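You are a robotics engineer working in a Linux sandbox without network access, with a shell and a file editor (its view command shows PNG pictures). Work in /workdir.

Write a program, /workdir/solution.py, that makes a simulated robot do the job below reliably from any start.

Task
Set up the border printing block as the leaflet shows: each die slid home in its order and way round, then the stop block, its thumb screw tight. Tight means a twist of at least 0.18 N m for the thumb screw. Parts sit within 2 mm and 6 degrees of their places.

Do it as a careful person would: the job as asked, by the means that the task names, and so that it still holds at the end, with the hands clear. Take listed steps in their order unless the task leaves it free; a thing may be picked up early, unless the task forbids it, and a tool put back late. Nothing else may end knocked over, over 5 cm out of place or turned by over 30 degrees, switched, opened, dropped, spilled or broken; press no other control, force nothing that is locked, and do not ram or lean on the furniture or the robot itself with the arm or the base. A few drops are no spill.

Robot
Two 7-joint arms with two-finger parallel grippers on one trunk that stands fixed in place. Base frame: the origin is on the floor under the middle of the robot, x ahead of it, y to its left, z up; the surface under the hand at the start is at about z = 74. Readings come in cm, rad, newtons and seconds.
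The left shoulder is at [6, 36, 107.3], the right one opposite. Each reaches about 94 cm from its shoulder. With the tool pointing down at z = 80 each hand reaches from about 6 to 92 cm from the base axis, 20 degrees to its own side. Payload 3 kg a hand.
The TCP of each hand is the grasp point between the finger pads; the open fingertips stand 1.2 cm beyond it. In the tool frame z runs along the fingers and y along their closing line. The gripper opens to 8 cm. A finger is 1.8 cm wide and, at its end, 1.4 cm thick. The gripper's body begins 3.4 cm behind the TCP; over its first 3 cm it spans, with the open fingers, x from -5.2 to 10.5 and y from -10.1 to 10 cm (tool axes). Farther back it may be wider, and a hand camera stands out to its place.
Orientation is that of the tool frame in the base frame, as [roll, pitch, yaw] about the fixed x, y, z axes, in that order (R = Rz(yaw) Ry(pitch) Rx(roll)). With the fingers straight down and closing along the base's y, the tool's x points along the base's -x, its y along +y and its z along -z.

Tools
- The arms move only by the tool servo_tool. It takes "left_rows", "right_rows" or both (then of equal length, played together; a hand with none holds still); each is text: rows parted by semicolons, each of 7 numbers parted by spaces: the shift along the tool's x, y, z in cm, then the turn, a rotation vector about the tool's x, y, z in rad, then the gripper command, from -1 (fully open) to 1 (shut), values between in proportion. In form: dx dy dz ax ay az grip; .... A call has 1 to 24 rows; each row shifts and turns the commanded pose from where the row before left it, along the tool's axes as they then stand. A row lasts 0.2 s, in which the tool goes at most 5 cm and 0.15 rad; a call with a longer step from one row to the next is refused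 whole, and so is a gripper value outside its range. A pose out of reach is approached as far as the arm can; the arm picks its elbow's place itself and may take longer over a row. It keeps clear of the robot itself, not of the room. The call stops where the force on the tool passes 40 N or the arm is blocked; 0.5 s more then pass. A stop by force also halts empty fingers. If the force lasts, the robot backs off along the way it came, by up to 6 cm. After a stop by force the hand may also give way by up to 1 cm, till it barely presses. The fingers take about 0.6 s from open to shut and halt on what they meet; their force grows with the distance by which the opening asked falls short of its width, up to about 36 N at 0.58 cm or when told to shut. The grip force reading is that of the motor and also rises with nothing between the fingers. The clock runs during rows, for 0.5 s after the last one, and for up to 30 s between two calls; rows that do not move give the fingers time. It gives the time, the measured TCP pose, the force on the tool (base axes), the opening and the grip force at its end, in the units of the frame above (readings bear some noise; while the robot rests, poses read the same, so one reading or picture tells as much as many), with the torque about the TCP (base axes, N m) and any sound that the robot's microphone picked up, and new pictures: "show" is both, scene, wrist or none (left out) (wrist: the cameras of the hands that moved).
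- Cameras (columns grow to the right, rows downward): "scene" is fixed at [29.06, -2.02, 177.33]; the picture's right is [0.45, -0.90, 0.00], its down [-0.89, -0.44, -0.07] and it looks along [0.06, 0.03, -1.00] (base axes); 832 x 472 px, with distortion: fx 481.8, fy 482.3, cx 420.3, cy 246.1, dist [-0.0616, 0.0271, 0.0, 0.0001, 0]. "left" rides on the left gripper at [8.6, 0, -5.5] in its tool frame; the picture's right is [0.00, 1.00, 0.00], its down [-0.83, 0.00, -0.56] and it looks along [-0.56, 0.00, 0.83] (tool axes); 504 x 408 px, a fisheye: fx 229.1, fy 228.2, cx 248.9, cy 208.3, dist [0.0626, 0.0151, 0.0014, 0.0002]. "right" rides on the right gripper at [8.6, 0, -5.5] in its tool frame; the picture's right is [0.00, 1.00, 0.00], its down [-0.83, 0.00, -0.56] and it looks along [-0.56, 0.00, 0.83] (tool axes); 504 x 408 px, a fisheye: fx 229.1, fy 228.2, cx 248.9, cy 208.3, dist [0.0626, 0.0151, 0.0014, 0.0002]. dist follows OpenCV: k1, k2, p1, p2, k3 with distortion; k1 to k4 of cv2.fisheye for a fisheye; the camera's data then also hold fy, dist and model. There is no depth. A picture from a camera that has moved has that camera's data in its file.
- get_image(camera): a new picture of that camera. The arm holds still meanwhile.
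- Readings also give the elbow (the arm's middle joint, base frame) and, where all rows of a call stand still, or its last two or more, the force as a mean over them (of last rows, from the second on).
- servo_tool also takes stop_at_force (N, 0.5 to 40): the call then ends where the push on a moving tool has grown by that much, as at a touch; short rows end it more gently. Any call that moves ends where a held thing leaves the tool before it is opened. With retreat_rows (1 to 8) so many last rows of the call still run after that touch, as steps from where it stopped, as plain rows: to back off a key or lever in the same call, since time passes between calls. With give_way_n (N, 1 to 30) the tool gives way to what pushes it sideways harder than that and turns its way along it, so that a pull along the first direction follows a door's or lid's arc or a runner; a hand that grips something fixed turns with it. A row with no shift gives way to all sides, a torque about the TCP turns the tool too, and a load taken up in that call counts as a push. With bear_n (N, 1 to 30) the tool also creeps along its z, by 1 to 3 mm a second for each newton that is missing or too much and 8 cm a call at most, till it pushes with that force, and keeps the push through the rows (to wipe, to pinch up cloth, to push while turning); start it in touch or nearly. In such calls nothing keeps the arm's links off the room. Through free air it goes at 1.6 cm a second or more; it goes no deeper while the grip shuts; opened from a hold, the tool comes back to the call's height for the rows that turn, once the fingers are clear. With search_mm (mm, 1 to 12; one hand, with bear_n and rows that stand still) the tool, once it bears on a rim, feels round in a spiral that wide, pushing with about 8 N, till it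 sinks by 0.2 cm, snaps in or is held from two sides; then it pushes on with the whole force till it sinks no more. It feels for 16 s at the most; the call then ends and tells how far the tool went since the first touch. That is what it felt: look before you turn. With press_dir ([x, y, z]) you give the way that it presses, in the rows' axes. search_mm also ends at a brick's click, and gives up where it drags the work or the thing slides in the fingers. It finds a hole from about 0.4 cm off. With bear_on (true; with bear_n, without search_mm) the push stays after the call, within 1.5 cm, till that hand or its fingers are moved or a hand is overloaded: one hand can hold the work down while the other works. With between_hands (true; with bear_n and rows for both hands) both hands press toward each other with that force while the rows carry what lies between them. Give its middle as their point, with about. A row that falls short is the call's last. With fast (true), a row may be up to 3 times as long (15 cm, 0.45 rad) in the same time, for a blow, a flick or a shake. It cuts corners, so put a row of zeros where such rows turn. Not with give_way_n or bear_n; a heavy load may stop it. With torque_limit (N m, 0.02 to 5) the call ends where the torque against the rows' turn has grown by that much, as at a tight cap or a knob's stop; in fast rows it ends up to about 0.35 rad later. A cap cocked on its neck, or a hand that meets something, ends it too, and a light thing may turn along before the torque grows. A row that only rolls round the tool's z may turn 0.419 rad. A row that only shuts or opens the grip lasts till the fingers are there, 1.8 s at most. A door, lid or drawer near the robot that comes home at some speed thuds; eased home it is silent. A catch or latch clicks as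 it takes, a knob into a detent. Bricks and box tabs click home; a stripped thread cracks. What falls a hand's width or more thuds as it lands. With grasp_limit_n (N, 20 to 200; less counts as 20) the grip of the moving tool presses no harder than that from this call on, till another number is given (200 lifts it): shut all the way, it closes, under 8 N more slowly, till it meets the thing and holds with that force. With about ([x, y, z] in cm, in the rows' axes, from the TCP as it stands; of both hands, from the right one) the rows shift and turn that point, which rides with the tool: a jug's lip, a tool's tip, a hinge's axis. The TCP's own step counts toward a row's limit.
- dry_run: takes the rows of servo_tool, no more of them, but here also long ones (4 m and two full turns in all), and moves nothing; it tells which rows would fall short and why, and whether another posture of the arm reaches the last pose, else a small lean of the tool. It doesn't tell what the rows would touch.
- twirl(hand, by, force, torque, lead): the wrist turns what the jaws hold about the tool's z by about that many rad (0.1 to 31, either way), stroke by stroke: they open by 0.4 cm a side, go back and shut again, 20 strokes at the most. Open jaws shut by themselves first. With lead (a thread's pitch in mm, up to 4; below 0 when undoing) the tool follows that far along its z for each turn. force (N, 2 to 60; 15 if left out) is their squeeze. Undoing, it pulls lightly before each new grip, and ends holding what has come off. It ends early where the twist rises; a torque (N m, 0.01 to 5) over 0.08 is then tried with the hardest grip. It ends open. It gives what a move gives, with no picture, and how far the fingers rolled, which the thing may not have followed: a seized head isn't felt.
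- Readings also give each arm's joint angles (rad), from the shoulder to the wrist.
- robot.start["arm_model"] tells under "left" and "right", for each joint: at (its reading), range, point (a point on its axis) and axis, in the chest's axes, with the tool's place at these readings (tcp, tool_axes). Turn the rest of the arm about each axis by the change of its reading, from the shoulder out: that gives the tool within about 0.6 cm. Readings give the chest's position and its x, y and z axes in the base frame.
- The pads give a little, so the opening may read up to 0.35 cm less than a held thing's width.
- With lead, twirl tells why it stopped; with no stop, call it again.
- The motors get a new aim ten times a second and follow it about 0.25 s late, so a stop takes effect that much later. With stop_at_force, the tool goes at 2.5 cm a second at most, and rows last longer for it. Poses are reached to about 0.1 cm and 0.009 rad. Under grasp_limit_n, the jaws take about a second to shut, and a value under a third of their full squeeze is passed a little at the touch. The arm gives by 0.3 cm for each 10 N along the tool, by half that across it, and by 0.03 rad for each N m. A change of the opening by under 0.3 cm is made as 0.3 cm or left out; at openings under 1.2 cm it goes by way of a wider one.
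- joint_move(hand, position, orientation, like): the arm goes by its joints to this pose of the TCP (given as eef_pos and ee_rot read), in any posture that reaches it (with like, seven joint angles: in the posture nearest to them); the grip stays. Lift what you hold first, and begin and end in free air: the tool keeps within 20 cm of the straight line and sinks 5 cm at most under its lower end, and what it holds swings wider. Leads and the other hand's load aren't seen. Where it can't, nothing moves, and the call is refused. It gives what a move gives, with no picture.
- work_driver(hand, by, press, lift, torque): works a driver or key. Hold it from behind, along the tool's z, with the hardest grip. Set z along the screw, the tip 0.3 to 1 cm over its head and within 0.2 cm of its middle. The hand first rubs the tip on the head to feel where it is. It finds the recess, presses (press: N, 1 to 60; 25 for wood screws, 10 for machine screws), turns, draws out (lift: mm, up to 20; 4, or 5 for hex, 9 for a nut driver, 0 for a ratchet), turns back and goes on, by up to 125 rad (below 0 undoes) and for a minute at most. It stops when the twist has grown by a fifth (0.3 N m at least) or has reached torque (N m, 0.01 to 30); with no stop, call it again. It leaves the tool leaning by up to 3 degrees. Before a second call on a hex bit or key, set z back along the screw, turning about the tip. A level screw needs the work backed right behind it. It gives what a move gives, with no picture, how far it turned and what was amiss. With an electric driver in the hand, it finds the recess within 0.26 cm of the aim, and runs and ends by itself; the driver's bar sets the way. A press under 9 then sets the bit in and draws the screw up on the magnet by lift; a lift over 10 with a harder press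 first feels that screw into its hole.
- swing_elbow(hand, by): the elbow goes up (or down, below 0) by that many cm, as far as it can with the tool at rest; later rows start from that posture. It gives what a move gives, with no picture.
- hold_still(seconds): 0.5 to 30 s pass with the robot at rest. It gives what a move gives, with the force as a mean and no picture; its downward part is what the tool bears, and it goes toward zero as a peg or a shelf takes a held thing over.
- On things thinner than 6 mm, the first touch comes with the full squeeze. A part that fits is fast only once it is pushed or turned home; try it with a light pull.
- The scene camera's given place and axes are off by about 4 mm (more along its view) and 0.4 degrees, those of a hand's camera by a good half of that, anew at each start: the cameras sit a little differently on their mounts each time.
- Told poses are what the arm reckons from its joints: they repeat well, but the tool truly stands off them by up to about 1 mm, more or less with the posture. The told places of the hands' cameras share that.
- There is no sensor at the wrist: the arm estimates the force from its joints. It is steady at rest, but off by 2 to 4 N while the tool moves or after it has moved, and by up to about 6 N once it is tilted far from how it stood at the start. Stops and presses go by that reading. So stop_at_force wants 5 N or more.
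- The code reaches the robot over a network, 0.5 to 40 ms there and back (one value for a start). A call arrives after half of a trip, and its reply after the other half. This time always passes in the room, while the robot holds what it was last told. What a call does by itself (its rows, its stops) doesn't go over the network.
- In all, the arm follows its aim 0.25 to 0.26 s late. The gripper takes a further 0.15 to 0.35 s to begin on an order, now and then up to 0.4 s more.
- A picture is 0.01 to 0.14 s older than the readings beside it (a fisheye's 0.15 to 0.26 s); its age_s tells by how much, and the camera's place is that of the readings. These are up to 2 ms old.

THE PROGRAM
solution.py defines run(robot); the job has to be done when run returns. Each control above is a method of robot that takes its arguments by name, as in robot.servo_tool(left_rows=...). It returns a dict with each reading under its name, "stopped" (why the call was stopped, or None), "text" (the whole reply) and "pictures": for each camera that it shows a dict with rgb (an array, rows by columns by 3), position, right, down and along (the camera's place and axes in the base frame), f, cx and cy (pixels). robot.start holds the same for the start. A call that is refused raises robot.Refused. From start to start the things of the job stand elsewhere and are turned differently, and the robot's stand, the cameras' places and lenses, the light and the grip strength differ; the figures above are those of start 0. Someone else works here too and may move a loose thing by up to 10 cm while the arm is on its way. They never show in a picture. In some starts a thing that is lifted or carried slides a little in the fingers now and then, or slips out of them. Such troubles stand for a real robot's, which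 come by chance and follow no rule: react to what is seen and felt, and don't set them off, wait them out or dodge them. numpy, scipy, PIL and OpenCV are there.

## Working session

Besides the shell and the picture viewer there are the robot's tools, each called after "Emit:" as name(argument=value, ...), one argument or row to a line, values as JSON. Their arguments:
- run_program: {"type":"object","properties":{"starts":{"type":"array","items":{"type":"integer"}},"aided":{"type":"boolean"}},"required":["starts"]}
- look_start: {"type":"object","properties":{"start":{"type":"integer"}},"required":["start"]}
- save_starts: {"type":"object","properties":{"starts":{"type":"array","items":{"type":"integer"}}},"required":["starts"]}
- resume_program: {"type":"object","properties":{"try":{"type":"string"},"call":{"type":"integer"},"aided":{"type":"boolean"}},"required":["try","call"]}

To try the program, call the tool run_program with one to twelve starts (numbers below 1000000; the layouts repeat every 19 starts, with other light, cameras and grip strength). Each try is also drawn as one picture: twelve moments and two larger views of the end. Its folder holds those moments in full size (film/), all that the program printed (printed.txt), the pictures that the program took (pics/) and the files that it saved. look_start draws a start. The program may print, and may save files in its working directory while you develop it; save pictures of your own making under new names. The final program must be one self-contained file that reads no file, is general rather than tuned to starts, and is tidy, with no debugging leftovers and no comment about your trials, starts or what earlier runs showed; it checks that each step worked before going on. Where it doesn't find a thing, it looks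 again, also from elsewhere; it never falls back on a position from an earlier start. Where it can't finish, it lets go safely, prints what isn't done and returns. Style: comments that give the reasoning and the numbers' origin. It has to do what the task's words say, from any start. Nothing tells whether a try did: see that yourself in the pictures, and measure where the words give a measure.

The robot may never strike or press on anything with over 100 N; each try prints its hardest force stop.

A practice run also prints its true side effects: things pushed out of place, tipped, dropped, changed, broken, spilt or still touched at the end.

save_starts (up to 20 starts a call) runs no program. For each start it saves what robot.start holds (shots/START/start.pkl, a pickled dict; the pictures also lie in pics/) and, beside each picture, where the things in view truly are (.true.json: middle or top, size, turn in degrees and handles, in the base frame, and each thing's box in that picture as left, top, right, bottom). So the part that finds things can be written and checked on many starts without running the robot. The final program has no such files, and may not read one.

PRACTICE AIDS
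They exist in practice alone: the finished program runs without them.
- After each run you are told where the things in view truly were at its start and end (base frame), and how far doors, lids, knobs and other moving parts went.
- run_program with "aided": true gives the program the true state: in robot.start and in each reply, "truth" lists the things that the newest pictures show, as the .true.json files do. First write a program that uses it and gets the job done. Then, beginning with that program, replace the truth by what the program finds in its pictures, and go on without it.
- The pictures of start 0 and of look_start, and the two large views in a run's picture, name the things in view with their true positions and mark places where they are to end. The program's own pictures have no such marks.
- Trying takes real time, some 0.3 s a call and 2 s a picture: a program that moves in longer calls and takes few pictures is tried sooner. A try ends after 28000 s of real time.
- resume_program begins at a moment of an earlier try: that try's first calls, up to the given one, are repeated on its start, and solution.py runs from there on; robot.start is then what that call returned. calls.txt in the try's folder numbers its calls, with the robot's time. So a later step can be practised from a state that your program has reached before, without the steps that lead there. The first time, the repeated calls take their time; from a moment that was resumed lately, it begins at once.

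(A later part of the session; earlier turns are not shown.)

```bash
cd /workdir; sed -n 1,330p dev/p2_vision.py
```

```text
# --------------------------------------------------------------------------------------------------
# Pictures
# --------------------------------------------------------------------------------------------------

TABLE_Z = 74.0                          # from the task
MAT_Z = TABLE_Z + MAT_THICKNESS

# A colour is taken as (lightness, red - green, yellow - blue) of its logarithm, with the grey mat as
# zero, which takes out exposure and cast. Mean and spread of each material, measured on pictures.
TO_COLOUR = np.float32([[1 / 3, 1 / 3, 1 / 3], [1, -1, 0], [0.5, 0.5, -1]])
COLOURS = np.float32([
    [[-0.45, 0.90, 0.56], [0.40, 0.20, 0.15]],      # lotus
    [[-0.15, -0.38, -0.55], [0.35, 0.14, 0.18]],    # fish
    [[-0.22, 0.53, 0.74], [0.35, 0.09, 0.18]],      # elephant
    [[-0.30, -0.42, 0.23], [0.35, 0.18, 0.10]],     # leaf
    [[-0.22, 0.23, 1.05], [0.40, 0.07, 0.32]],      # sun
    [[-1.05, 0.32, 0.34], [0.40, 0.12, 0.16]],      # dark wood
    [[-0.12, 0.23, 0.43], [0.33, 0.04, 0.09]],      # light wood
    [[-0.35, 0.25, 0.88], [0.50, 0.08, 0.26]],      # brass
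    [[0.35, 0.13, 0.55], [0.20, 0.06, 0.14]],       # glare on brass
    [[-1.00, 0.01, -0.01], [0.30, 0.04, 0.05]],     # black
    [[0.45, 0.04, 0.09], [0.25, 0.03, 0.05]],       # paper
    [[-0.08, 0.00, 0.00], [0.25, 0.035, 0.055]],    # mat
    [[0.22, 0.12, 0.25], [0.22, 0.03, 0.055]],      # table
    [[-0.60, 0.28, 0.49], [0.30, 0.035, 0.06]],     # light wood in the hand's shade
    [[-0.48, 0.28, 0.28], [0.17, 0.045, 0.07]]])    # dark wood with the sheen of the lamps


class View:
    """One picture of a hand's camera, with what is needed to compare shapes with it."""

    def __init__(self, picture, hand, grippers, mounts, things):
        self.hand, self.mounts = hand, mounts
        self.grippers = grippers    # (shape, pose) of both hands
        self.things = things        # name: pose of all that is known, kept up to date by the caller
        self.rgb = np.asarray(picture["rgb"], np.float32)
        u, _, vt = np.linalg.svd(np.array([picture[k] for k in ("right", "down", "along")], float).T)
        self.told = Pose(picture["position"], u @ vt)
        self.focal = np.array([picture["f"], picture["fy"]])
        self.centre = np.array([picture["cx"], picture["cy"]])
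        self.lens = np.r_[np.asarray(picture["dist"], float)[::-1], 1]
        self._covered = {}

    def forget(self):
        """Drops what was worked out before the mat or the camera's seat was known."""
        self._covered = {}
        for name in ("rays", "usable", "colour", "evidence"):
            self.__dict__.pop(name, None)

    @property
    def camera(self):
        return self.told.nudged(self.mounts[self.hand])

    def pixels(self, q):
        """Pixels of points given in the camera's frame, by OpenCV's fisheye model."""
        r = np.hypot(q[..., 0], q[..., 1]) + 1e-6
        theta = np.arctan2(r, q[..., 2])
        return q[..., :2] * (theta * np.polyval(self.lens, theta * theta) / r)[..., None] * self.focal + self.centre

    def rays(self):
        """Direction (base axes) of every second pixel."""
        h, w = self.rgb.shape[:2]
        xy = (np.stack(np.meshgrid(np.arange(0, w, 2), np.arange(0, h, 2)), -1) + 0.5 - self.centre) / self.focal
        r, grid = np.linalg.norm(xy, axis=-1) + 1e-9, np.linspace(0, 1.6, 200)
        theta = np.interp(r, grid * np.polyval(self.lens, grid * grid), grid)
        return np.dstack([xy * (np.sin(theta) / r)[..., None], np.cos(theta)]) @ self.camera.R.T

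    def enlarged(self, small):
        return cv2.resize(np.float32(small), self.rgb.shape[1::-1], interpolation=cv2.INTER_LINEAR)

    def in_lens(self):
        """The fisheye's picture ends 268 pixels from its middle."""
        inside = np.zeros(self.rgb.shape[:2], np.uint8)
        cv2.circle(inside, tuple(int(c) for c in self.centre), 266, 1, -1)
        return cv2.erode(inside, np.ones((5, 5)), borderValue=0) > 0

    def covered_by(self, shape, pose):
        """The pixels in which a shape appears."""
        if self._covered.get(shape, (None,))[0] is not pose:
            eye, rays = pose.inv()(self.camera.p), self.rays @ pose.R
            axis = unit(shape.middle - eye)
            cone = (unit(shape.edge - eye) @ axis).min()
            near = rays @ axis > (cone - 0.01 if cone > 0.1 else -1)
            near[near] = shape.hides(eye + 300 * rays[near], eye)
            self._covered[shape] = pose, self.enlarged(near) > 0.2
        return self._covered[shape][1]

    def others(self, shape):
        return [(SHAPES[n], pose) for n, pose in self.things.items() if n != "mat" and SHAPES[n] is not shape]

    def telling(self, shape):
        """The pixels whose colour says something about this shape: not those of known look-alikes."""
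        mask = self.usable
        for other, pose in self.others(shape):
            if other.material != LIGHT_WOOD or shape.material == LIGHT_WOOD:
                mask = mask & ~self.covered_by(other, pose)
            elif other is SHAPES["holder"] and shape.material == BRASS:
                mask = mask & ~self.covered_by(LIPS, pose)
        return mask

    def usable(self):
        return self.in_lens & ~np.any([self.covered_by(*gripper) for gripper in self.grippers], 0)

    def colour(self):
        """The colours with the light taken out; mat and table serve as grey cards, place by place."""
        raw = np.log(cv2.GaussianBlur(self.rgb, (0, 0), 0.6) + 4) @ TO_COLOUR.T
        small = raw[::2, ::2]
        ground = self.camera.p + self.rays * ((MAT_Z - self.camera.p[2]) / np.minimum(self.rays[..., 2:], -0.01))
        known = self.usable[::2, ::2]
        if "mat" not in self.things:       # until the mat is found, the bluer pixels are taken for it
            known = known & (np.linalg.norm(ground[..., :2] - (52, 0), axis=-1) < 45)
            on_mat = small[..., 2] < np.percentile(small[known, 2], [12, 88]).mean()
        else:
            out = (np.abs(self.things["mat"].inv()(ground)[..., :2]) - (MAT_LENGTH / 2, MAT_WIDTH / 2)).max(-1)
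            on_mat = out < 0
            known = known & ((out < -1) | ((out > 1.5) & (out < 4.5)))
        light = small - np.where(on_mat[..., None], np.float32(0), np.float32([0.29, 0.115, 0.24]))
        typical = np.median(light[known if known.sum() > 50 else self.usable[::2, ::2]], 0)
        light -= typical
        plain = np.float32(known & (np.abs(light) < (0.6, 0.06, 0.12)).all(-1))
        local = cv2.GaussianBlur(light * plain[..., None], (0, 0), 12)
        local /= cv2.GaussianBlur(plain, (0, 0), 12)[..., None] + 0.03
        return raw - typical - self.enlarged(local)

    def evidence(self):
        """For each material and pixel: 1 if it surely is that material, -1 if surely not, 0 if unseen."""
        z = (self.colour[None] - COLOURS[:, None, None, 0]) / COLOURS[:, None, None, 1]
        # Heavy tails (Student's t), since glare, shade and blur throw single pixels far off.
        likely = -5.5 * np.log1p((z * z).sum(-1) / 8) - np.log(COLOURS[:, 1].prod(1))[:, None, None]

        def odds(own, alike=()):
            rivals = [j for j in range(SHADE) if j not in own and j not in alike]
            return np.tanh((likely[list(own)].max(0) - likely[rivals].max(0)) / 2)

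        # Sheen and shade blur the materials within a family, so such a mix-up counts as half right.
        motifs, dark, light, brass = range(len(DIES)), (DARK_WOOD, SHEEN), (LIGHT_WOOD, SHADE), (BRASS, GLARE)
        of_die, of_warm = odds([*motifs, *dark], brass), odds([*light, *brass], motifs)
        out = [(odds(own, brass) + of_die) / 2 for own in (*zip(motifs), dark)]
        out += [(odds(own, motifs) + of_warm) / 2 for own in (light, brass, brass)]
        out += [odds([k]) for k in (BLACK, PAPER, MAT, TABLE)]
        out[BRASS][np.median(self.rgb, -1) > 245] = 0       # glare that the camera clips has no colour left
        return np.array(out) * self.usable

    def colours_at(self, points):
        uv = np.float32(self.pixels(self.camera.inv()(points)))
        return cv2.remap(self.colour, uv[None, :, 0], uv[None, :, 1], cv2.INTER_LINEAR)[0]

    def sample(self, uv):
        uv = np.float32(uv)
        return cv2.remap(self.rgb, uv[..., 0], uv[..., 1], cv2.INTER_CUBIC)

    def edges(self, shape, pose):
        """The shape's edge points that this picture shows, and their directions (base frame)."""
        camera = self.camera
        eye = pose.inv()(camera.p)
        a, b = (((eye - shape.edge) * side).sum(1) > 0 for side in (shape.side1, shape.side2))
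        i = np.flatnonzero(np.where(shape.smooth, a != b, a | b))
        i = i[~shape.hides(shape.edge[i], eye)]
        points = pose(shape.edge[i])
        ok = self.shows(points, shape)
        return points[ok], shape.tangent[i[ok]] @ pose.R.T

    def shows(self, points, own):
        """Which of these points of the shape own lie in the picture with nothing else in front."""
        camera = self.camera
        u, v = self.pixels(camera.inv()(points)).round().astype(int).T
        ok = self.in_lens[v.clip(0, self.rgb.shape[0] - 1), u.clip(0, self.rgb.shape[1] - 1)]
        for shape, pose in self.grippers + self.others(own):
            back = pose.inv()
            ok &= ~shape.hides(back(points), back(camera.p))
        return ok

    def find_edges(self, uv, normal, reach):
        """Looks across each predicted edge for the colour step: its offset (pixels) and its height."""
        steps = np.arange(-reach - 1, reach + 1.01, 0.5)
        across = uv[:, None] + steps[:, None] * normal[:, None]
        along = normal[:, None, ::-1] * (-1, 1)
        profile = sum(self.sample(across + s * along) for s in (-1, 0, 1)) / 3
        g = np.linalg.norm(profile[:, 2:] - profile[:, :-2], axis=2)
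        peak = (g[:, 1:-1] >= g[:, 2:]) & (g[:, 1:-1] > g[:, :-2])
        merit = np.where(peak, g[:, 1:-1] * np.exp(-(steps[2:-2] / reach) ** 2), 0)
        j, rows = merit.argmax(1) + 1, np.arange(len(uv))
        a, b, c = g[rows, j - 1], g[rows, j], g[rows, j + 1]
        offset = steps[j + 1] + 0.5 * np.clip(0.5 * (a - c) / (a - 2 * b + c - 1e-9), -0.5, 0.5)
        return offset, np.where(merit.max(1) > 0, b, 0)

    def edge_errors(self, shape, pose, reach):
        """For each visible edge point: the point, pixels per cm across the edge, offset and trust."""
        points, tangents = self.edges(shape, pose)
        if len(points) < 8:
            return np.zeros((0, 3)), np.zeros((0, 3)), np.zeros(0), np.zeros(0)
        back = self.camera.inv()
        uv = self.pixels(back(points))
        J = np.stack([self.pixels(back(points + 0.01 * e)) - uv for e in np.eye(3)], -1) / 0.01
        normal = unit(np.einsum("nij,nj->ni", J, tangents))[:, ::-1] * (-1, 1)
        offset, height = self.find_edges(uv, normal, reach)
        trust = (height > 3) * (height / (height + 12)) ** 2 / (1 + (offset / (0.35 * reach)) ** 2)
        return points, np.einsum("ni,nij->nj", normal, J), offset, trust


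def colour_match(views, shape, places, turns, samples=None):
    """Lays the shape over the pictures in many poses at once.

    Gives for each pose the pixels that bear it out less those that speak against it, and all its pixels.
    """
    face, normal, area, paint = (a[:samples] for a in (shape.face, shape.normal, shape.area, shape.paint))
    net, total = np.zeros((2, len(places)))
    for view in views:
        camera, (h, w) = view.camera, view.usable.shape
        usable = view.telling(shape)
        for i in range(0, len(places), 2000):
            part = slice(i, i + 2000)
            M = np.float32(turns[part].transpose(0, 2, 1) @ camera.R)
            q = np.float32(face) @ M + np.float32(camera.inv()(places[part]))[:, None]
            facing = -(np.float32(normal) @ M * q).sum(-1).clip(None, 0)
            uv = view.pixels(q) + 0.5
            u, v = uv[..., 0].clip(0, w - 1).astype(int), uv[..., 1].clip(0, h - 1).astype(int)
            size = area * facing / (q * q).sum(-1) ** 1.5 * usable[v, u]
            if len(places) == 1:        # for many poses it would take too long to ask what stands in front
                size *= view.shows(Pose(places[0], turns[0])(face), shape)
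            net[part] += (size * view.evidence[paint, v, u]).sum(1)
            total[part] += size.sum(1)
    return net, total


def align(views, shape, pose, spread, rounds=5, axes=np.eye(3)):
    """Improves a rough pose by colours alone: tries poses around it and closes in on the best.

    spread: how far it may be off along and about the given axes (cm, rad).
    """
    def poses(x):
        turns = Rotation.from_rotvec(x[:, 3:] @ axes.T).as_matrix() @ pose.R
        return pose(shape.middle) + x[:, :3] @ axes.T - turns @ shape.middle, turns

    rng = np.random.default_rng(1)
    mean, spread = np.zeros(6), np.array(spread, float)
    for _ in range(rounds):
        x = mean + spread * rng.normal(size=(160, 6))
        x[0] = mean
        net, _ = colour_match(views, shape, *poses(x), 400)
        if np.ptp(net) == 0:
            break
        best = x[np.argsort(-net)[:14]]
        mean, spread = best.mean(0), 0.7 * best.std(0) + 0.3 * spread
    return Pose(*(a[0] for a in poses(mean[None])))


# How far a pose may be off along and about the base's axes (cm, rad).
FREE = (1, 1, 1, 0.3, 0.3, 0.3)
FLAT = (1, 1, 0.02, 0.002, 0.002, 0.3)
LEANING = (1, 1, 0.05, 0.3, 0.3, 0.3)


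def fit_edges(views, shape, start, sigmas, axes=np.eye(3), calibrate=False):
    """Improves a pose by least squares on the edges, with a reach that shrinks from 5 pixels.

    sigmas: how far start may be off along and about the given axes. Each picture may be off by a little
    too, as the arm's told poses are. With calibrate, the camera's seat on the hand is found as well (the
    task gives about 2.5 mm and 0.25 degrees for it).
    """
    def pose():
        return Pose(start.p + axes @ x[0, :3], Rotation.from_rotvec(axes @ x[0, 3:]).as_matrix() @ start.R)

    hand, mounts = views[0].hand, views[0].mounts
    sigma = np.concatenate([sigmas, [0.25] * 3 + [0.004] * 3] + [[0.04] * 3 + [0.001] * 3] * len(views))
    x = np.zeros((2 + len(views), 6))       # the shape, the camera's seat, and each picture
    x[1] = mounts[hand]
    for reach in (5, 4, 3, 2, 2, 1.5):
        H, b = np.diag(sigma ** -2), -x.ravel() * sigma ** -2
        for i, view in enumerate(views):
            told = view.told
            view.told = told.nudged(x[2 + i])
            camera = view.camera
            points, G, offset, trust = view.edge_errors(shape, pose(), reach)
            view.told = told
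            A = np.zeros((len(points), len(x), 6))
            A[:, 0] = np.c_[G @ axes, np.cross(points - pose().p, G) @ axes]
            A[:, 2 + i] = -np.c_[G @ camera.R, np.cross(points - camera.p, G) @ camera.R]
            A[:, 1] = A[:, 2 + i] * calibrate
            A, weight = A.reshape(len(points), x.size), trust / 0.6 ** 2        # edges to 0.6 pixels
            H += A.T @ (A * weight[:, None])
            b += A.T @ (weight * offset)
        x += np.linalg.solve(H, b).reshape(x.shape)
        if calibrate:
            mounts[hand] = x[1].copy()
    return pose()


def edge_match(views, shape, pose):
    """The share of the shape's visible edges that the pictures show where they should be."""
    trust = np.concatenate([view.edge_errors(shape, pose, 2.5)[3] for view in views])
    return trust.sum() / (len(trust) + 10)


def colour_share(views, shape, pose):
    """How well the colours bear out a pose, -1 to 1; 0.4 where look-alikes cover it all."""
    net, total = colour_match(views, shape, pose.p[None], pose.R[None])
    return (net[0] + 0.4 * 5e-4) / (total[0] + 5e-4)


# --------------------------------------------------------------------------------------------------
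# Finding things
# --------------------------------------------------------------------------------------------------

def ground_height(mat, points):
    on_mat = (np.abs(mat.inv()(points)[..., :2]) < (MAT_LENGTH / 2, MAT_WIDTH / 2)).all(-1)
    return np.where(on_mat, MAT_Z, TABLE_Z)


def standing(shape, place, R):
    """The pose in which the shape, turned by R, stands with its middle over this point of the ground."""
    return Pose(place - [*(R @ shape.middle)[:2], (shape.edge @ R[2]).min()], R)


def scan(views, shape, places, turns, samples):
    """Colour match, -1 to 1, of the shape standing at each place in each orientation."""
    offsets = np.array([standing(shape, np.zeros(3), R).p for R in turns])
    origins, R = (places[:, None] + offsets).reshape(-1, 3), np.tile(turns, (len(places), 1, 1))
    net, total = colour_match(views, shape, origins, R, samples)
    doubt = 0.15 * total.max() + 1e-9       # a place that is hardly seen earns no credit
    return ((net - 0.5 * doubt) / (total + doubt)).reshape(len(places), len(turns))
```

```bash
cd /workdir; sed -n 331,600p dev/p2_vision.py
```

```text
def grid(x0, x1, y0, y1, step, z):
    x, y = np.meshgrid(np.arange(x0, x1, step), np.arange(y0, y1, step), indexing="ij")
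    return np.dstack([x, y, np.full_like(x, z, dtype=float)])


def peaks(score, count, apart):
    """Flat indices of the highest local maxima of a score over a grid."""
    i = np.flatnonzero((score == ndimage.maximum_filter(score, apart)) & (score > -0.45))
    return i[np.argsort(-score.ravel()[i])][:count]


def find_upright(views, name, area, z, yaws, step):
    """Finds a large thing that stands flat at height z within area (x0, x1, y0, y1)."""
    shape = SHAPES[name]
    places = grid(*area, step, z)
    turns = np.array([turn(EZ, yaw) for yaw in yaws])
    score = scan(views, shape, places.reshape(-1, 3), turns, 150)
    found = []
    for i in peaks(score.max(1).reshape(places.shape[:2]), 2, 5):
        for R in turns[np.argsort(-score[i])[:3]]:
            pose = standing(shape, places.reshape(-1, 3)[i], R)
            pose = align(views, shape, pose, (step, step, 0, 0, 0, 0.1), 7)
            found.append((colour_match(views, shape, pose.p[None], pose.R[None])[0][0], pose))
    if not found:
        return None
    return fit_edges(views, shape, best_of(found)[1], FLAT)


def postures(name):
    """The ways a loose part can lie, as turns from upright; the usual one comes first."""
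    if name == "screw":     # on the rim of its head, on its head, on its tip, or on both rim and tip
        return [turn(EY, 90), turn(EY, 180), np.eye(3), turn(EY, 65)]
    if name == "stop":
        return [np.eye(3), turn(EX, 90), turn(EY, 90), turn(EX, -90), turn(EY, -90), turn(EX, 180)]
    # On a long side a die rests on the rim of its foot, which tips it by 13 degrees.
    return [np.eye(3), turn(EY, 90), turn(EY, -90), turn(EX, 103), turn(EX, -103), turn(EY, 180)]


TOP_GRID = grid(-1.45, 1.5, -1.25, 1.3, 0.1, DIE_HEIGHT + 0.07).reshape(-1, 3)
MOTIF_MASKS = {name: in_motif(name, TOP_GRID[:, :2]) for name in DIES}


def motif_correlation(name, colours, seen=slice(None)):
    """Correlation, in shape and hue, of colours sampled on TOP_GRID with the motif on dark wood."""
    weights = (0.5, 1, 1)       # lightness varies most with the light
    expected = MOTIF_MASKS[name][seen, None] * (COLOURS[DIES.index(name), 0] - COLOURS[DARK_WOOD, 0])
    a, b = ((c - c.mean(0)) * weights for c in (colours[seen], expected))
    return (a * b).sum() / np.sqrt(((a * a).sum() + 0.005 * len(a)) * (b * b).sum() + 1e-9)


def motif_match(views, name, pose):
    """How clearly a die's top shows this motif this way round; nearer pictures count for more."""
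    points, total, weight = pose(TOP_GRID), 0, 1e-9
    for view in views:
        to_eye = view.camera.p - points.mean(0)
        seen = view.shows(points, SHAPES[name])
        if seen.mean() > 0.5 and angle(to_eye, pose.R[:, 2]) < 75:
            w = seen.mean() * (to_eye @ pose.R[:, 2]) / np.linalg.norm(to_eye) ** 3
            total, weight = total + w * motif_correlation(name, view.colours_at(points), seen), weight + w
    return total / weight


def merit(views, name, pose):
    """How well a pose explains the pictures, by colours, edges and, for a die, the motif."""
    value = 0.6 * colour_share(views, SHAPES[name], pose) + edge_match(views, SHAPES[name], pose)
    return value + (0.5 * motif_match(views, name, pose) if name in DIES else 0)


def best_of(fits):
    return max(fits, key=lambda fit: fit[0])


def levelled(name, pose, mat, eye=None):
    """The part laid on the mat or the table in the posture nearest to this pose.

    One picture tells little of the distance, so with an eye the part stays on that line of sight.
    """
    shape, middle = SHAPES[name], pose(SHAPES[name].middle)
    if name == "screw":     # any roll is the same
        pose = pose @ Pose(R=turn(EZ, heading(pose.R[2]) + 180))
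    R = toward(pose.R @ max((way[2] for way in postures(name)), key=lambda up: up @ pose.R[2]), EZ) @ pose.R
    for _ in range(2):
        points = standing(shape, middle, R)(shape.edge)
        ground = np.median(ground_height(mat, points[points[:, 2] < points[:, 2].min() + 0.1]))
        level = standing(shape, np.r_[middle[:2], ground], R)
        if eye is not None:
            middle = at_height(eye, middle, level(shape.middle)[2])
    return standing(shape, np.r_[middle[:2], ground], R)


def at_height(eye, point, z):
    """Where the line of sight through a point has the height z."""
    return eye + (point - eye) * (eye[2] - z) / max(eye[2] - point[2], 1)


def gaps(name, pose, things):
    """How far a part in this pose is above the ground, and how far from the nearest other thing."""
    points = pose(SHAPES[name].edge)
    others = [SHAPES[n].distance(other.inv()(points)).min() for n, other in things.items() if n not in (name, "mat")]
    return (points[:, 2] - ground_height(things["mat"], points)).min(), min(others, default=np.inf)


def top_height(things, points):
    """Height of the highest known thing under each point: what a part that fell there would rest on."""
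    top = ground_height(things["mat"], points)
    for name, pose in things.items():
        if name not in ("mat", "leaflet"):
            near = np.linalg.norm(points[..., :2] - pose.p[:2], axis=-1) < SHAPES[name].high[0] + 2
            for z in np.arange(MAT_Z + 0.1, MAT_Z + 6, 0.2):
                probe = pose.inv()(points[near] * (1, 1, 0) + z * EZ)
                top[near] = np.maximum(top[near], (z + 0.1) * (SHAPES[name].distance(probe) < 0))
    return top


def find_part(views, name, area, things, any_posture=False):
    """Searches an area for a loose part, among the other things. Gives candidates as (merit, pose)."""
    shape = SHAPES[name]
    ways = postures(name) if any_posture else postures(name)[:1 + (name == "screw")]
    places = grid(*area, 0.7, 0)
    places[..., 2] = top_height(things, places)
    rough = np.array([turn(EZ, yaw) @ ways[0] for yaw in (0, 90)])
    score = scan(views, shape, places.reshape(-1, 3), rough, 100).max(1).reshape(places.shape[:2])
    turns = np.array([turn(EZ, yaw) @ way for way in ways for yaw in range(0, 360, 15)])
    starts = []
    for place in places.reshape(-1, 3)[peaks(score, 7, 7)]:
        around = place + grid(-0.5, 0.6, -0.5, 0.6, 0.5, 0).reshape(-1, 3)
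        net = scan(views, shape, around, turns, 300).reshape(len(around), len(ways), -1)
        for w, way in enumerate(net.transpose(1, 0, 2)):
            i, j = np.unravel_index(way.argmax(), way.shape)
            starts.append((way[i, j], standing(shape, around[i], turns[w * way.shape[1] + j])))
    starts.sort(key=lambda s: -s[0])
    found = []
    for rank, (share, pose) in enumerate(starts[:8]):
        # Colours alone may rank a look-alike first, so the lower ranks get a turn while nothing fits.
        favoured = rank < (6 if any_posture else 3) and share > starts[0][0] - 0.3
        if favoured or not believable(views, name, best_of(found)[1]):
            found.append(refine(views, name, pose, things))
    return found


def twins(name, pose):
    """Poses that look much alike: a die turned on its foot, the stop block or the screw end for end."""
    if name == "screw":
        head = Pose(SHAPES[name].middle)
        return [pose, pose @ head @ Pose(R=turn(EX, 180)) @ head.inv()]
    if name == "stop" and pose.R[2, 2] < -0.5:      # its hole goes right through: it has no wrong side
        pose = pose @ Pose(R=turn(EX, 180))
    return [pose @ Pose(R=turn(EZ, yaw)) for yaw in range(0, 360, 180 if name == "stop" else 90)]


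def fit_resting(views, name, start, sigmas, things):
    """An edge fit as (merit, pose). A part at rest touches what bears it, so hovering or sinking in costs."""
    fit = fit_edges(views, SHAPES[name], start, sigmas)
    return merit(views, name, fit) - 0.4 * np.clip(abs(min(gaps(name, fit, things))) - 0.15, 0, 0.5), fit


def refine(views, name, pose, things):
    """From a rough pose of a loose part to the best fit near it. Gives (merit, pose).

    On even ground with nothing to lean on, a part lies in one of its postures, so there another reading
    has to be far better to be believed.
    """
    shape, mat, eye = SHAPES[name], things["mat"], views[-1].camera.p

    def fitted(start, sigmas):
        return fit_resting(views, name, start, sigmas, things)

    def grounded(fit):
        middle = fit(shape.middle)
        return fit.moved(at_height(eye, middle, middle[2] - min(gaps(name, fit, things))) - middle)

    rough = align(views, shape, pose, (0.4, 0.4, 0.3, 0.15, 0.15, 0.15))
    free = best_of(fitted(start, FREE) for start in [pose] + twins(name, rough))
    level = align(views, shape, levelled(name, free[1], mat, eye), (0.3, 0.3, 0, 0, 0, 0.1), 4)
    level = best_of(fitted(levelled(name, start, mat, eye), FLAT) for start in [pose] + twins(name, level))
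    free = best_of([free, fitted(level[1], FREE), fitted(grounded(free[1]), LEANING)])
    around = np.vstack([fit(1.2 * shape.edge - 0.2 * shape.middle) for _, fit in (level, free)])
    in_the_open = np.ptp(ground_height(mat, around)) == 0 and gaps(name, free[1], things)[1] > 0.4
    return level if level[0] + (0.25 if in_the_open else 0.03) > free[0] else free


def overturn(views, name, pose, things):
    """A die is nearly a cube, so one that may have fallen over is tried in all 24 turns of a cube."""
    shape, fits = SHAPES[name], []
    for R in Rotation.create_group("O").as_matrix():
        start = pose @ Pose(shape.middle, R) @ Pose(-shape.middle)
        start = align(views, shape, levelled(name, start, things["mat"], views[-1].camera.p), (0.3, 0.3, 0, 0, 0, 0.15), 3)
        fits.append(fit_resting(views, name, start, FLAT, things))
    return refine(views, name, best_of(fits)[1], things)


def hole_contrast(views, pose):
    """How much darker than the wood around it the stop block's hole shows, 0 to 1."""
    points = pose([(x, y, STOP_HEIGHT / 2) for radius in (0.15, 0.6) for x, y in circle(radius, 8, STOP_HOLE)])
    lightness = [view.colours_at(points)[:, 0] for view in views if view.shows(points, SHAPES["stop"]).all()]
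    return np.clip(max((light[8:].mean() - light[:8].mean() for light in lightness), default=0), 0, 1)


def fit_seated(views, name, starts):
    """The best fit, as (merit, pose), of a part that is guided by the holder.

    The stop block is of the holder's own wood and its edges run along the holder's, so its hole decides.
    """
    sigmas = (0.06, 0.06, 0.3, 0.02, 0.02, 0.01) if name == "screw" else (0.3, 0.06, 0.03, 0.003, 0.003, 0.03)
    poses = [fit_edges(views, SHAPES[name], start, sigmas, start.R) for start in starts]
    fits = [(merit(views, name, pose), pose) for pose in poses]
    return max(fits, key=lambda fit: fit[0] + (0.2 * hole_contrast(views, fit[1]) if name == "stop" else 0))


def believable(views, name, pose):
    """Whether the pictures bear out a pose. Right fits score over 0.55, and a motif in sight over 0.5."""
    if name in DIES and pose.R[2, 2] > 0.7:
        rivals = (motif_match(views, other, twin) for other in DIES if other != name for twin in twins(other, pose))
        return merit(views, name, pose) > 0.65 and motif_match(views, name, pose) > max(0.45, *rivals)
    return merit(views, name, pose) > 0.5


def fit_held(views, name, pose, tool):
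    """A part between the fingers can only slide along the pads and swing about their closing line.

    Gives (merit, pose). As a slide is rare, a fit far from the last pose has to be clearly better.
    """
    shape, closing, fits = SHAPES[name], tool.R[:, 1], []
    if name == "screw" and abs(closing @ pose.R[:, 2]) < 0.7:
        square = unit(closing @ pose.R * (1, 1, 0))
    else:
        square = max((*np.eye(3), *-np.eye(3)), key=lambda axis: closing @ pose.R @ axis)
    pose = Pose(pose.p - closing * ((pose.p - tool.p) @ closing), toward(pose.R @ square, closing) @ pose.R)
    sight = pose.p - views[0].camera.p
    axes = tool_axes(closing, unit(sight - closing * (sight @ closing)))
    play = 0.03 if name == "screw" else 0.006       # the pads lie flat on all but the round screw
    # One picture gives the distance of a thing as small as the screw to 5 mm only, so that is left as it is.
    depth = 0.01 if name == "screw" and len(views) == 1 else 1
    starts = [pose] + [pose.moved(axes[:, 0] * shift) for shift in (0.3, -0.3)]
    starts += [align(views, shape, pose, (s, 0.05, s * depth, 0, s / 2, 0), axes=axes) for s in (0.25, 0.6)]
    for start in starts:
        fit = fit_edges(views, shape, start, (1, 0.1, depth, play, 0.3, play), axes)
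        fits.append((merit(views, name, fit) - 0.1 * min(np.linalg.norm(fit.p - pose.p), 1), fit))
    return best_of(fits)


def read_leaflet(view, leaflet):
    """Reads the drawing "from above": the dies from the closed end on, and which are upside down.

    The drawing shows the holder at 0.8 of its size, 10.2 cm right of the sheet's middle and 4.85 up it.
    """
    points = grid(-12.5, 7.5, -3, 3, 0.1, 0)
    on_sheet = (leaflet @ Pose(R=SHEET))(0.8 * points + (10.2, 4.85, 0)).reshape(-1, 3)
    drawing = view.colours_at(on_sheet).reshape(points.shape) * np.float32([0.5, 1, 1])
    found = []
    for name in DIES:
        contrast = (COLOURS[DIES.index(name), 0] - COLOURS[DARK_WOOD, 0]) * (0.5, 1, 1)
        upright = np.float32(ndimage.gaussian_filter(1.0 * MOTIF_MASKS[name].reshape(30, 26), 0.7)[..., None] * contrast)
        up, down = (cv2.matchTemplate(drawing, np.ascontiguousarray(t), cv2.TM_CCOEFF_NORMED)
                    for t in (upright, upright[::-1, ::-1]))
        either = np.maximum(up, down)
        flipped = name != "sun" and bool(down.max() > up.max() + 0.02)      # the sun is the same both ways
        found.append((either.max(1).argmax() * 0.1, either.max(), name, flipped))
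    found.sort()
    pitch = np.diff([f[0] for f in found])
    if min(f[1] for f in found) > 0.4 and np.abs(pitch - DIE_LENGTH).max() < 0.6:
        return [(name, flipped) for _, _, name, flipped in found]
    return None
```

```bash
cd /workdir; cat dev/p3_motion.py; cat dev/tail.py
```

```text
# --------------------------------------------------------------------------------------------------
# Moving
# --------------------------------------------------------------------------------------------------

CARRY_Z = MAT_Z + 8.7       # a part hangs up to 3.5 cm under the TCP, and the filled holder is 4.3 high
HIGH_Z = 104.5              # the fingertips pass over the leaflet, which is 26.5 cm high


class Mishap(Exception):
    """A step did not work out; the job goes on from a fresh look."""


def facing(yaw):
    """The tool pointing down, its camera looking toward this heading."""
    return turn(EZ, yaw) @ DOWN


class Arm:
    def __init__(self, name, start):
        self.name, self.side = name, 1 if name == "left" else -1
        self.shoulder = np.array([6, 36 * self.side, 107.3])
        self.park = Pose((34, 50 * self.side, HIGH_Z), facing(-55 * self.side))     # watching the work
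        self.opening = 8.0          # as asked; 0 is a full squeeze
        self.holds = None           # name of the part between the fingers ...
        self.grasp = None           # ... its pose in the tool frame ...
        self.grip_width = None      # ... and the opening that it gave
        self.read(start)
        self.aim = self.tool        # the commanded pose, which rows count from
        self.easy_joints = self.joints

    def read(self, reply):
        if reply.get(self.name + "_eef_pos") is not None:
            R = Rotation.from_euler("xyz", reply[self.name + "_ee_rot"]).as_matrix()
            self.tool, self.width = Pose(reply[self.name + "_eef_pos"], R), reply[self.name + "_width"]
            self.joints = np.array(reply[self.name + "_joint angles"])

    def parked(self):
        return np.linalg.norm(self.aim.p - self.park.p) < 1

    def shape(self):
        return hand_shape(round(float(self.width), 1))

    def easy_yaw(self, point):
        """The tool's yaw with the last joint in the middle of its range (from the arm's model)."""
        return heading(point - self.shoulder) - 45 * self.side

    def split(self, pose):
        """An orientation as a lean from straight down and a yaw, the yaw counted as the wrist turns."""
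        z = pose.R[:, 2]
        lean = unit(np.cross(-EZ, z)) * angle(-EZ, z)
        easy = self.easy_yaw(pose.p)
        return lean, easy + (heading(-(turn(-lean, 1) @ pose.R)[:, 0]) - easy + 180) % 360 - 180

    def strain(self, pose):
        """0 for an easy pose, more toward the arm's limits, infinite beyond them.

        The last joint turns 164 degrees each way, and the elbow can add a few. The wrist lies 20.7 cm
        behind the TCP and gets 80.6 cm from the shoulder.
        """
        twist = abs(self.split(pose)[1] - self.easy_yaw(pose.p))
        stretch = np.linalg.norm(pose((0, 0, -20.7)) - self.shoulder)
        across = -pose.p[1] * self.side
        if twist > 170 or stretch > 79.5 or across > 27:
            return np.inf
        return (max(twist - 110, 0) / 30 + max(stretch - 70, 0) / 6 + max(36 - stretch, 0) / 8
                + max(across - 10, 0) / 15)

    def line(self, a, b, step, turn_step=7.8, ease=False):
        """Poses from a to b, at most step cm and turn_step degrees apart (a row takes 5 and 8.6)."""
        (lean_a, yaw_a), (lean_b, yaw_b) = self.split(a), self.split(b)
        rows = max(np.linalg.norm(b.p - a.p) / step, (abs(yaw_b - yaw_a) + np.linalg.norm(lean_b - lean_a)) / turn_step)
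        speeds = np.ones(max(int(np.ceil(rows)), 1))
        if ease:
            speeds = np.r_[0.3, 0.65, speeds, 0.65, 0.3]
        return [Pose(a.p + (b.p - a.p) * t, turn(lean_a + (lean_b - lean_a) * t, 1) @ facing(yaw_a + (yaw_b - yaw_a) * t))
                for t in np.cumsum(speeds) / speeds.sum()]

    def through(self, goals, *args, **kwargs):
        return [pose for a, b in zip([self.aim] + goals, goals) for pose in self.line(a, b, *args, **kwargs)]

    def rows(self, poses):
        steps = [a.inv() @ b for a, b in zip([self.aim] + poses, poses)]
        return "; ".join(" ".join("%.5f" % v for v in (*s.p, *rotvec(s.R), 1 - self.opening / 4)) for s in steps)


class Workplace:
    """The robot, and what it knows of the things before it."""

    def __init__(self, robot):
        self.robot = robot
        self.arms = [Arm(name, robot.start) for name in ("left", "right")]
        self.things = {}
        self.mounts = {arm.name: np.zeros(6) for arm in self.arms}

    def other(self, arm):
        return self.arms[arm is self.arms[0]]

    def note(self, reply):
        """Takes in the readings of a call, and raises a Mishap if a part has left the fingers."""
        for arm in self.arms:
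            arm.read(reply)
            drift = arm.aim.inv() @ arm.tool
            if reply.get("stopped") or np.linalg.norm(drift.p) > 0.6 or np.linalg.norm(rotvec(drift.R)) > 0.04:
                arm.aim = arm.tool
            if arm.holds:
                self.things[arm.holds] = arm.tool @ arm.grasp
        stopped = reply.get("stopped") or ""
        for arm in self.arms:
            said = "left the tool" in stopped and f"{self.other(arm).name} hand" not in stopped
            if arm.holds and (said or arm.width < 0.5 * arm.grip_width):
                name, arm.holds = arm.holds, None
                pose = self.things[name]        # it is looked for right under where it was
                self.things[name] = standing(SHAPES[name], np.r_[pose.p[:2], MAT_Z], pose.R)
                raise Mishap(f"the {name} slipped out")
        return stopped

    def play(self, paths, **options):
        """Runs {arm: poses}, and two still rows so that a picture after it is sharp. Gives why it stopped."""
        count = max(len(poses) for poses in paths.values()) + 2
        for first in range(0, count, 24):
            rows = {}
            for arm, poses in paths.items():
                part = (poses + poses[-1:] * count)[first:min(first + 24, count)]
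                rows[arm.name + "_rows"], arm.aim = arm.rows(part), part[-1]
            stopped = self.note(self.robot.servo_tool(**rows, **options))
            if stopped:
                return stopped
        return None

    def move(self, arm, *goals, step=3.5):
        """Straight lines through free air."""
        stopped = self.play({arm: arm.through(list(goals), step, ease=True)})
        if stopped:
            raise Mishap(f"the {arm.name} arm was stopped: {stopped}")

    def creep(self, arm, goal, step=0.45, force=8):
        """A straight line that ends at a touch; the force reading is off by up to 4 N. True if it touched."""
        return bool(self.play({arm: arm.through([goal], step, 2, ease=True)}, stop_at_force=force))

    def settle(self, arm, goal):
        """Goes to a pose nearby and takes out what the joints' friction leaves of the way."""
        touched = self.creep(arm, goal, 0.3)
        miss = goal.p - arm.tool.p
        if not touched and np.linalg.norm(miss) > 0.04:
            self.creep(arm, arm.aim.moved(miss), 0.3)

    def fingers(self, arm, opening):
        arm.opening = float(np.clip(opening, 0, 8))
        self.note(self.robot.servo_tool(**{arm.name + "_rows": arm.rows([arm.aim])}))

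    def look(self, arm):
        picture = self.robot.get_image(camera=arm.name)["pictures"][arm.name]
        return View(picture, arm.name, [(a.shape(), a.tool) for a in self.arms], self.mounts, self.things)

    def clearance(self, arm, tool, opening, skip=()):
        """The room (cm) that the hand has in this pose, beyond a margin for what is not known exactly."""
        hand, other = hand_shape(round(opening, 1)), self.other(arm)
        local = np.vstack([hand.edge, hand.face])
        if arm.holds and arm.holds not in skip:
            local = np.vstack([local, arm.grasp(SHAPES[arm.holds].edge)])
        points, margin = tool(local), np.where(local[:, 2] > -1.6, 0.1, 0.4)
        room = (points[:, 2] - ground_height(self.things["mat"], points) - margin).min()
        obstacles = [(SHAPES[n], pose, 0.4 if n == "leaflet" else 0) for n, pose in self.things.items()
                     if n not in ("mat", arm.holds, *skip)]
        if "hand" not in skip:
            obstacles.append((other.shape(), other.tool, 1))
        for shape, pose, extra in obstacles:
            q = pose.inv()(points)
            near = ((q > shape.low - 3) & (q < shape.high + 3)).all(1)
            if near.any():
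                room = min(room, (shape.distance(q[near]) - margin[near] - extra).min())
        return room

    def reaches(self, arm, *goals):
        """Whether the arm itself says that it gets through these poses."""
        poses = arm.through(list(goals), 100, 80)
        try:
            reply = self.robot.dry_run(**{arm.name + "_rows": arm.rows(poses)})
        except self.robot.Refused:
            return False
        return not reply.get(arm.name + " hand would fall short")

    def route(self, arm, goal):
        """A way to a pose in free air, round the leaflet and the other hand; None if there is none."""
        start, opening = arm.aim, max(arm.opening, arm.width)
        inward = unit((self.things["mat"].p - EX * 8 - goal.p) * (1, 1, 0))
        away = -self.things["leaflet"].R[:, 1]
        routes = [[goal]]
        for shift in (4 * EZ, 6 * away, 6 * away + 5 * EZ, 12 * away + 8 * EZ, 12 * inward + 8 * EZ):
            routes += [[goal.moved(shift), goal], [start.moved(shift), goal],
                       [start.moved(shift), goal.moved(shift), goal]]
        routes.append([Pose((*p.p[:2], HIGH_Z + 4), p.R) for p in (start, goal)] + [goal])
        least = min(0.3, *(self.clearance(arm, pose, opening) - 0.1 for pose in (start, goal)))
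        for route in routes:
            if (all(self.clearance(arm, pose, opening) > least for pose in arm.through(route, 2.5))
                    and self.reaches(arm, *route)):
                return route
        return None

    def travel(self, arm, goal):
        """Goes to a pose in free air; by way of the parking place if the arm's posture bars the way."""
        route = self.route(arm, goal)
        if route is None:
            self.park(arm)
            route = self.route(arm, goal)
        if route is None:
            raise Mishap(f"the {arm.name} hand has no free way")
        self.move(arm, *route)

    def rise(self, arm):
        """Draws the tool back along the fingers, clear of what is between them, and up to carrying height."""
        back = arm.aim @ Pose(-2.5 * EZ)
        if arm.aim.p[2] < CARRY_Z - 0.3 or np.linalg.norm(arm.tool.p - self.other(arm).tool.p) < 5:
            self.move(arm, back, back.moved(EZ * max(CARRY_Z - back.p[2], 0)), step=2)

    def park(self, arm):
        """Takes the hand to its own side, and the arm out of a posture that is near the joints' ends."""
        if not arm.parked():
            self.rise(arm)
            route = self.route(arm, arm.park)
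            if route:
                self.move(arm, *route)
            else:       # as high as it gets, since a move by the joints may sink by 5 cm
                self.move(arm, arm.aim.moved(EZ * max(HIGH_Z + 4 - arm.aim.p[2], 0)))
        if not arm.parked() or np.abs(arm.joints - arm.easy_joints)[[0, 2]].max() > 1.2:
            angles = Rotation.from_matrix(arm.park.R).as_euler("xyz")
            self.note(self.robot.joint_move(hand=arm.name, position=arm.park.p.tolist(),
                                            orientation=angles.tolist(), like=arm.easy_joints.tolist()))
            arm.aim = arm.tool

    def visit(self, arm, goal):
        """Travels to a pose with the other arm out of the way."""
        self.park(self.other(arm))
        self.travel(arm, goal)

    def look_at(self, point, height, yaws=None, arms=None):
        """Takes a picture of a point from about this height above it, with the first of the yaws that suits."""
        found = []
        for arm in arms or self.arms:
            choice = yaws or arm.easy_yaw(point) + np.array([0, 45, -45, 90, -90])
            for (rank, yaw), back in itertools.product(enumerate(choice), (0, 4, 8)):
                R = facing(yaw)
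                pose = Pose(point + EZ * height + (R[:, 0] + unit((arm.shoulder - point) * (1, 1, 0)) / 2) * back, R)
                cost = arm.strain(pose) + 0.5 * rank + back / 5 + 0.4 * arm.parked()
                found.append((cost, arm, pose))
        for cost, arm, pose in sorted(found, key=lambda f: f[0]):
            if cost < np.inf and self.clearance(arm, pose, 8, ["hand"]) > 0.5:
                self.park(self.other(arm))
                if self.reaches(arm, pose):
                    self.travel(arm, pose)
                    return self.look(arm)
        raise Mishap("there is no place to look from")


# ---- development hooks ----
import pickle, sys, traceback, time
_lastq = {}; _LOG = []; _T = {}; _clock = [0]; _out = open('dev.txt', 'w'); _ncall = [0]
_NM = {'stop block':'stop','thumb screw':'screw','die holder':'holder','screw rest':'rest','grey project board':'mat','printing block leaflet':'leaflet'}
def dbg(*a):
    print('[%d %.0f]' % (_ncall[0], _clock[0]), *a, file=_out, flush=True)
def _f(v, n=2): return np.round(v, n).tolist()
def _ps(p): return '%s %s' % (_f(p.p), _f(Rotation.from_matrix(p.R).as_euler('ZYX', degrees=True), 1))
class _R:
    def __init__(s, r): s.r = r; s.start = r.start; s.Refused = r.Refused
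    def __getattr__(s, n):
        f = getattr(s.r, n)
        def g(**k):
            o = f(**k); _ncall[0] += 1
            if o.get('clock') is not None: _clock[0] = o['clock']
            for h in ('left', 'right'):
                q = o.get(h + '_joint angles')
                if q and (max(abs(q[0]), abs(q[2])) > 1.7 or n == 'joint_move' and k['hand'] == h) and n != 'get_image' and _ncall[0] - _lastq.get(h, -99) > 8: dbg('JOINTS', n, h, q); _lastq[h] = _ncall[0]
            if n == 'joint_move': dbg('joint_move', k['hand'], _f(k['like']))
            for t in o.get('truth', []) or []: _T[_NM.get(t['name'], t['name'].split()[0])] = t
            if o.get('stopped'): dbg('STOPPED', n, o['stopped'][:90], [v for k, v in o.items() if 'ft_force' in k or 'width' in k])
            if 'sound' in o.get('text', '') or 'heard' in o.get('text', ''): dbg('SOUND', [l for l in o['text'].split('\n') if 'sound' in l or 'heard' in l])
            if n == 'dry_run' and 'fall short' in str([k for k, v in o.items() if v]): dbg('dry', o['text'][:160])
            if n == 'twirl': dbg(n, o.get('fingers rolled'), o[k['hand'] + '_eef_pos'])
            return o
        return g
def _wrap(cls, name, after=None):
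    f = getattr(cls, name)
    def g(self, *a, **k):
        t = time.process_time(); r = f(self, *a, **k)
        dbg(name, after(self, r, *a, **k) if after else '', '(%.1fs)' % (time.process_time() - t))
        return r
    setattr(cls, name, g)
def _err(s, n):
    if n not in s.things: return n + ' unknown'
    p = s.things[n]; o = '%s %s' % (n, _ps(p))
    if n in _T:
        c = p(SHAPES[n].middle * (n != 'screw')); o += ' ERR %s yaw %s tilt %s' % (_f(c - _T[n]['centre']), _T[n]['yaw'], _T[n]['tilt'])
    return o
_look = Workplace.look
def look(self, arm):
    v = _look(self, arm)
    _LOG.append(dict(call=_ncall[0], hand=arm.name, rgb=cv2.imencode('.png', np.uint8(v.rgb), [16, 1])[1], told=(v.told.p, v.told.R), focal=v.focal, centre=v.centre, lens=v.lens,
                     tools=[(a.tool.p, a.tool.R, a.width) for a in self.arms], mounts={k: m.copy() for k, m in self.mounts.items()},
                     things={n: (p.p, p.R) for n, p in self.things.items()}, truth=dict(_T), holds=arm.holds, by=sys._getframe(1).f_code.co_name + '<' + sys._getframe(2).f_code.co_name))
    v.index = len(_LOG) - 1
    return v
Workplace.look = look
_wrap(Bench, 'calibrate', lambda s, r, arm: _f(s.mounts[arm.name], 3))
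_wrap(Bench, 'track_holder', lambda s, r, views, *a, **k: 'v%d ' % views[0].index + _err(s, 'holder') + ' c %.2f e %.2f' % (colour_share(views, SHAPES['holder'], r), edge_match(views, SHAPES['holder'], r)))
_wrap(Bench, 'spot', lambda s, r, n, views, *a: 'v%d ' % views[0].index + _err(s, n) + (' %.2f' % merit(views, n, s.things[n]) if r else ''))
_wrap(Bench, 'track', lambda s, r, n, views, *a: 'v%d %s ' % (views[-1].index, r) + _err(s, n) + (' %.2f' % merit(views[-1:], n, s.things[n]) if n in s.things else ''))
_wrap(Handler, 'plan', lambda s, r, n, *a: r and '%s %s direct %s cost %.1f open %.1f tool %s' % (n, r.arm.name, r.later is not None, r.cost, r.opening, _ps(r.part @ r.grasp.tool)))
_wrap(Handler, 'grip', lambda s, r, arm, n, g: '%s %.2f' % (n, arm.width))
_wrap(Handler, 'check_grasp', lambda s, r, arm, *a: 'v%d %s m %.2f e %.2f ' % (r[-1].index, _ps(arm.grasp), merit(r, arm.holds, s.things[arm.holds]), edge_match(r, SHAPES[arm.holds], s.things[arm.holds])) + arm.holds + ' ERR' + _err(s, arm.holds).partition('ERR')[2])
_wrap(Job, 'check_all', lambda s, r: ' '.join('%s %s %.1f' % (n, _f(s.misfit(n)[0]), s.misfit(n)[1]) for n in s.places if n in s.things))
_wrap(Handler, 'put_down'); _wrap(Bench, 'search'); _wrap(Job, 'recover'); _wrap(Job, 'hand_over'); _wrap(Job, 'hold_holder'); _wrap(Job, 'insert_screw', lambda s, r, a: _err(s, 'screw'))
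_wrap(Job, 'inspect', lambda s, r, n, *a: n in s.things and '%s %s %.1f' % (n, _f(s.misfit(n)[0]), s.misfit(n)[1]))
_print = print
def print(*a, **k):
    if 'file' not in k:
        dbg('PRINT', *a)
        if sys.exc_info()[0] not in (None, Mishap): dbg('BUG', traceback.format_exc()[-900:])
    _print(*a, **k)
_run = run
def run(robot):
    try:
        _run(_R(robot))
    except Exception:
        print(traceback.format_exc()[-900:])
    finally:
        pickle.dump(_LOG, open('views.pkl', 'wb')); print('clock', _clock[0], 'calls', _ncall[0], 'views', len(_LOG))
```

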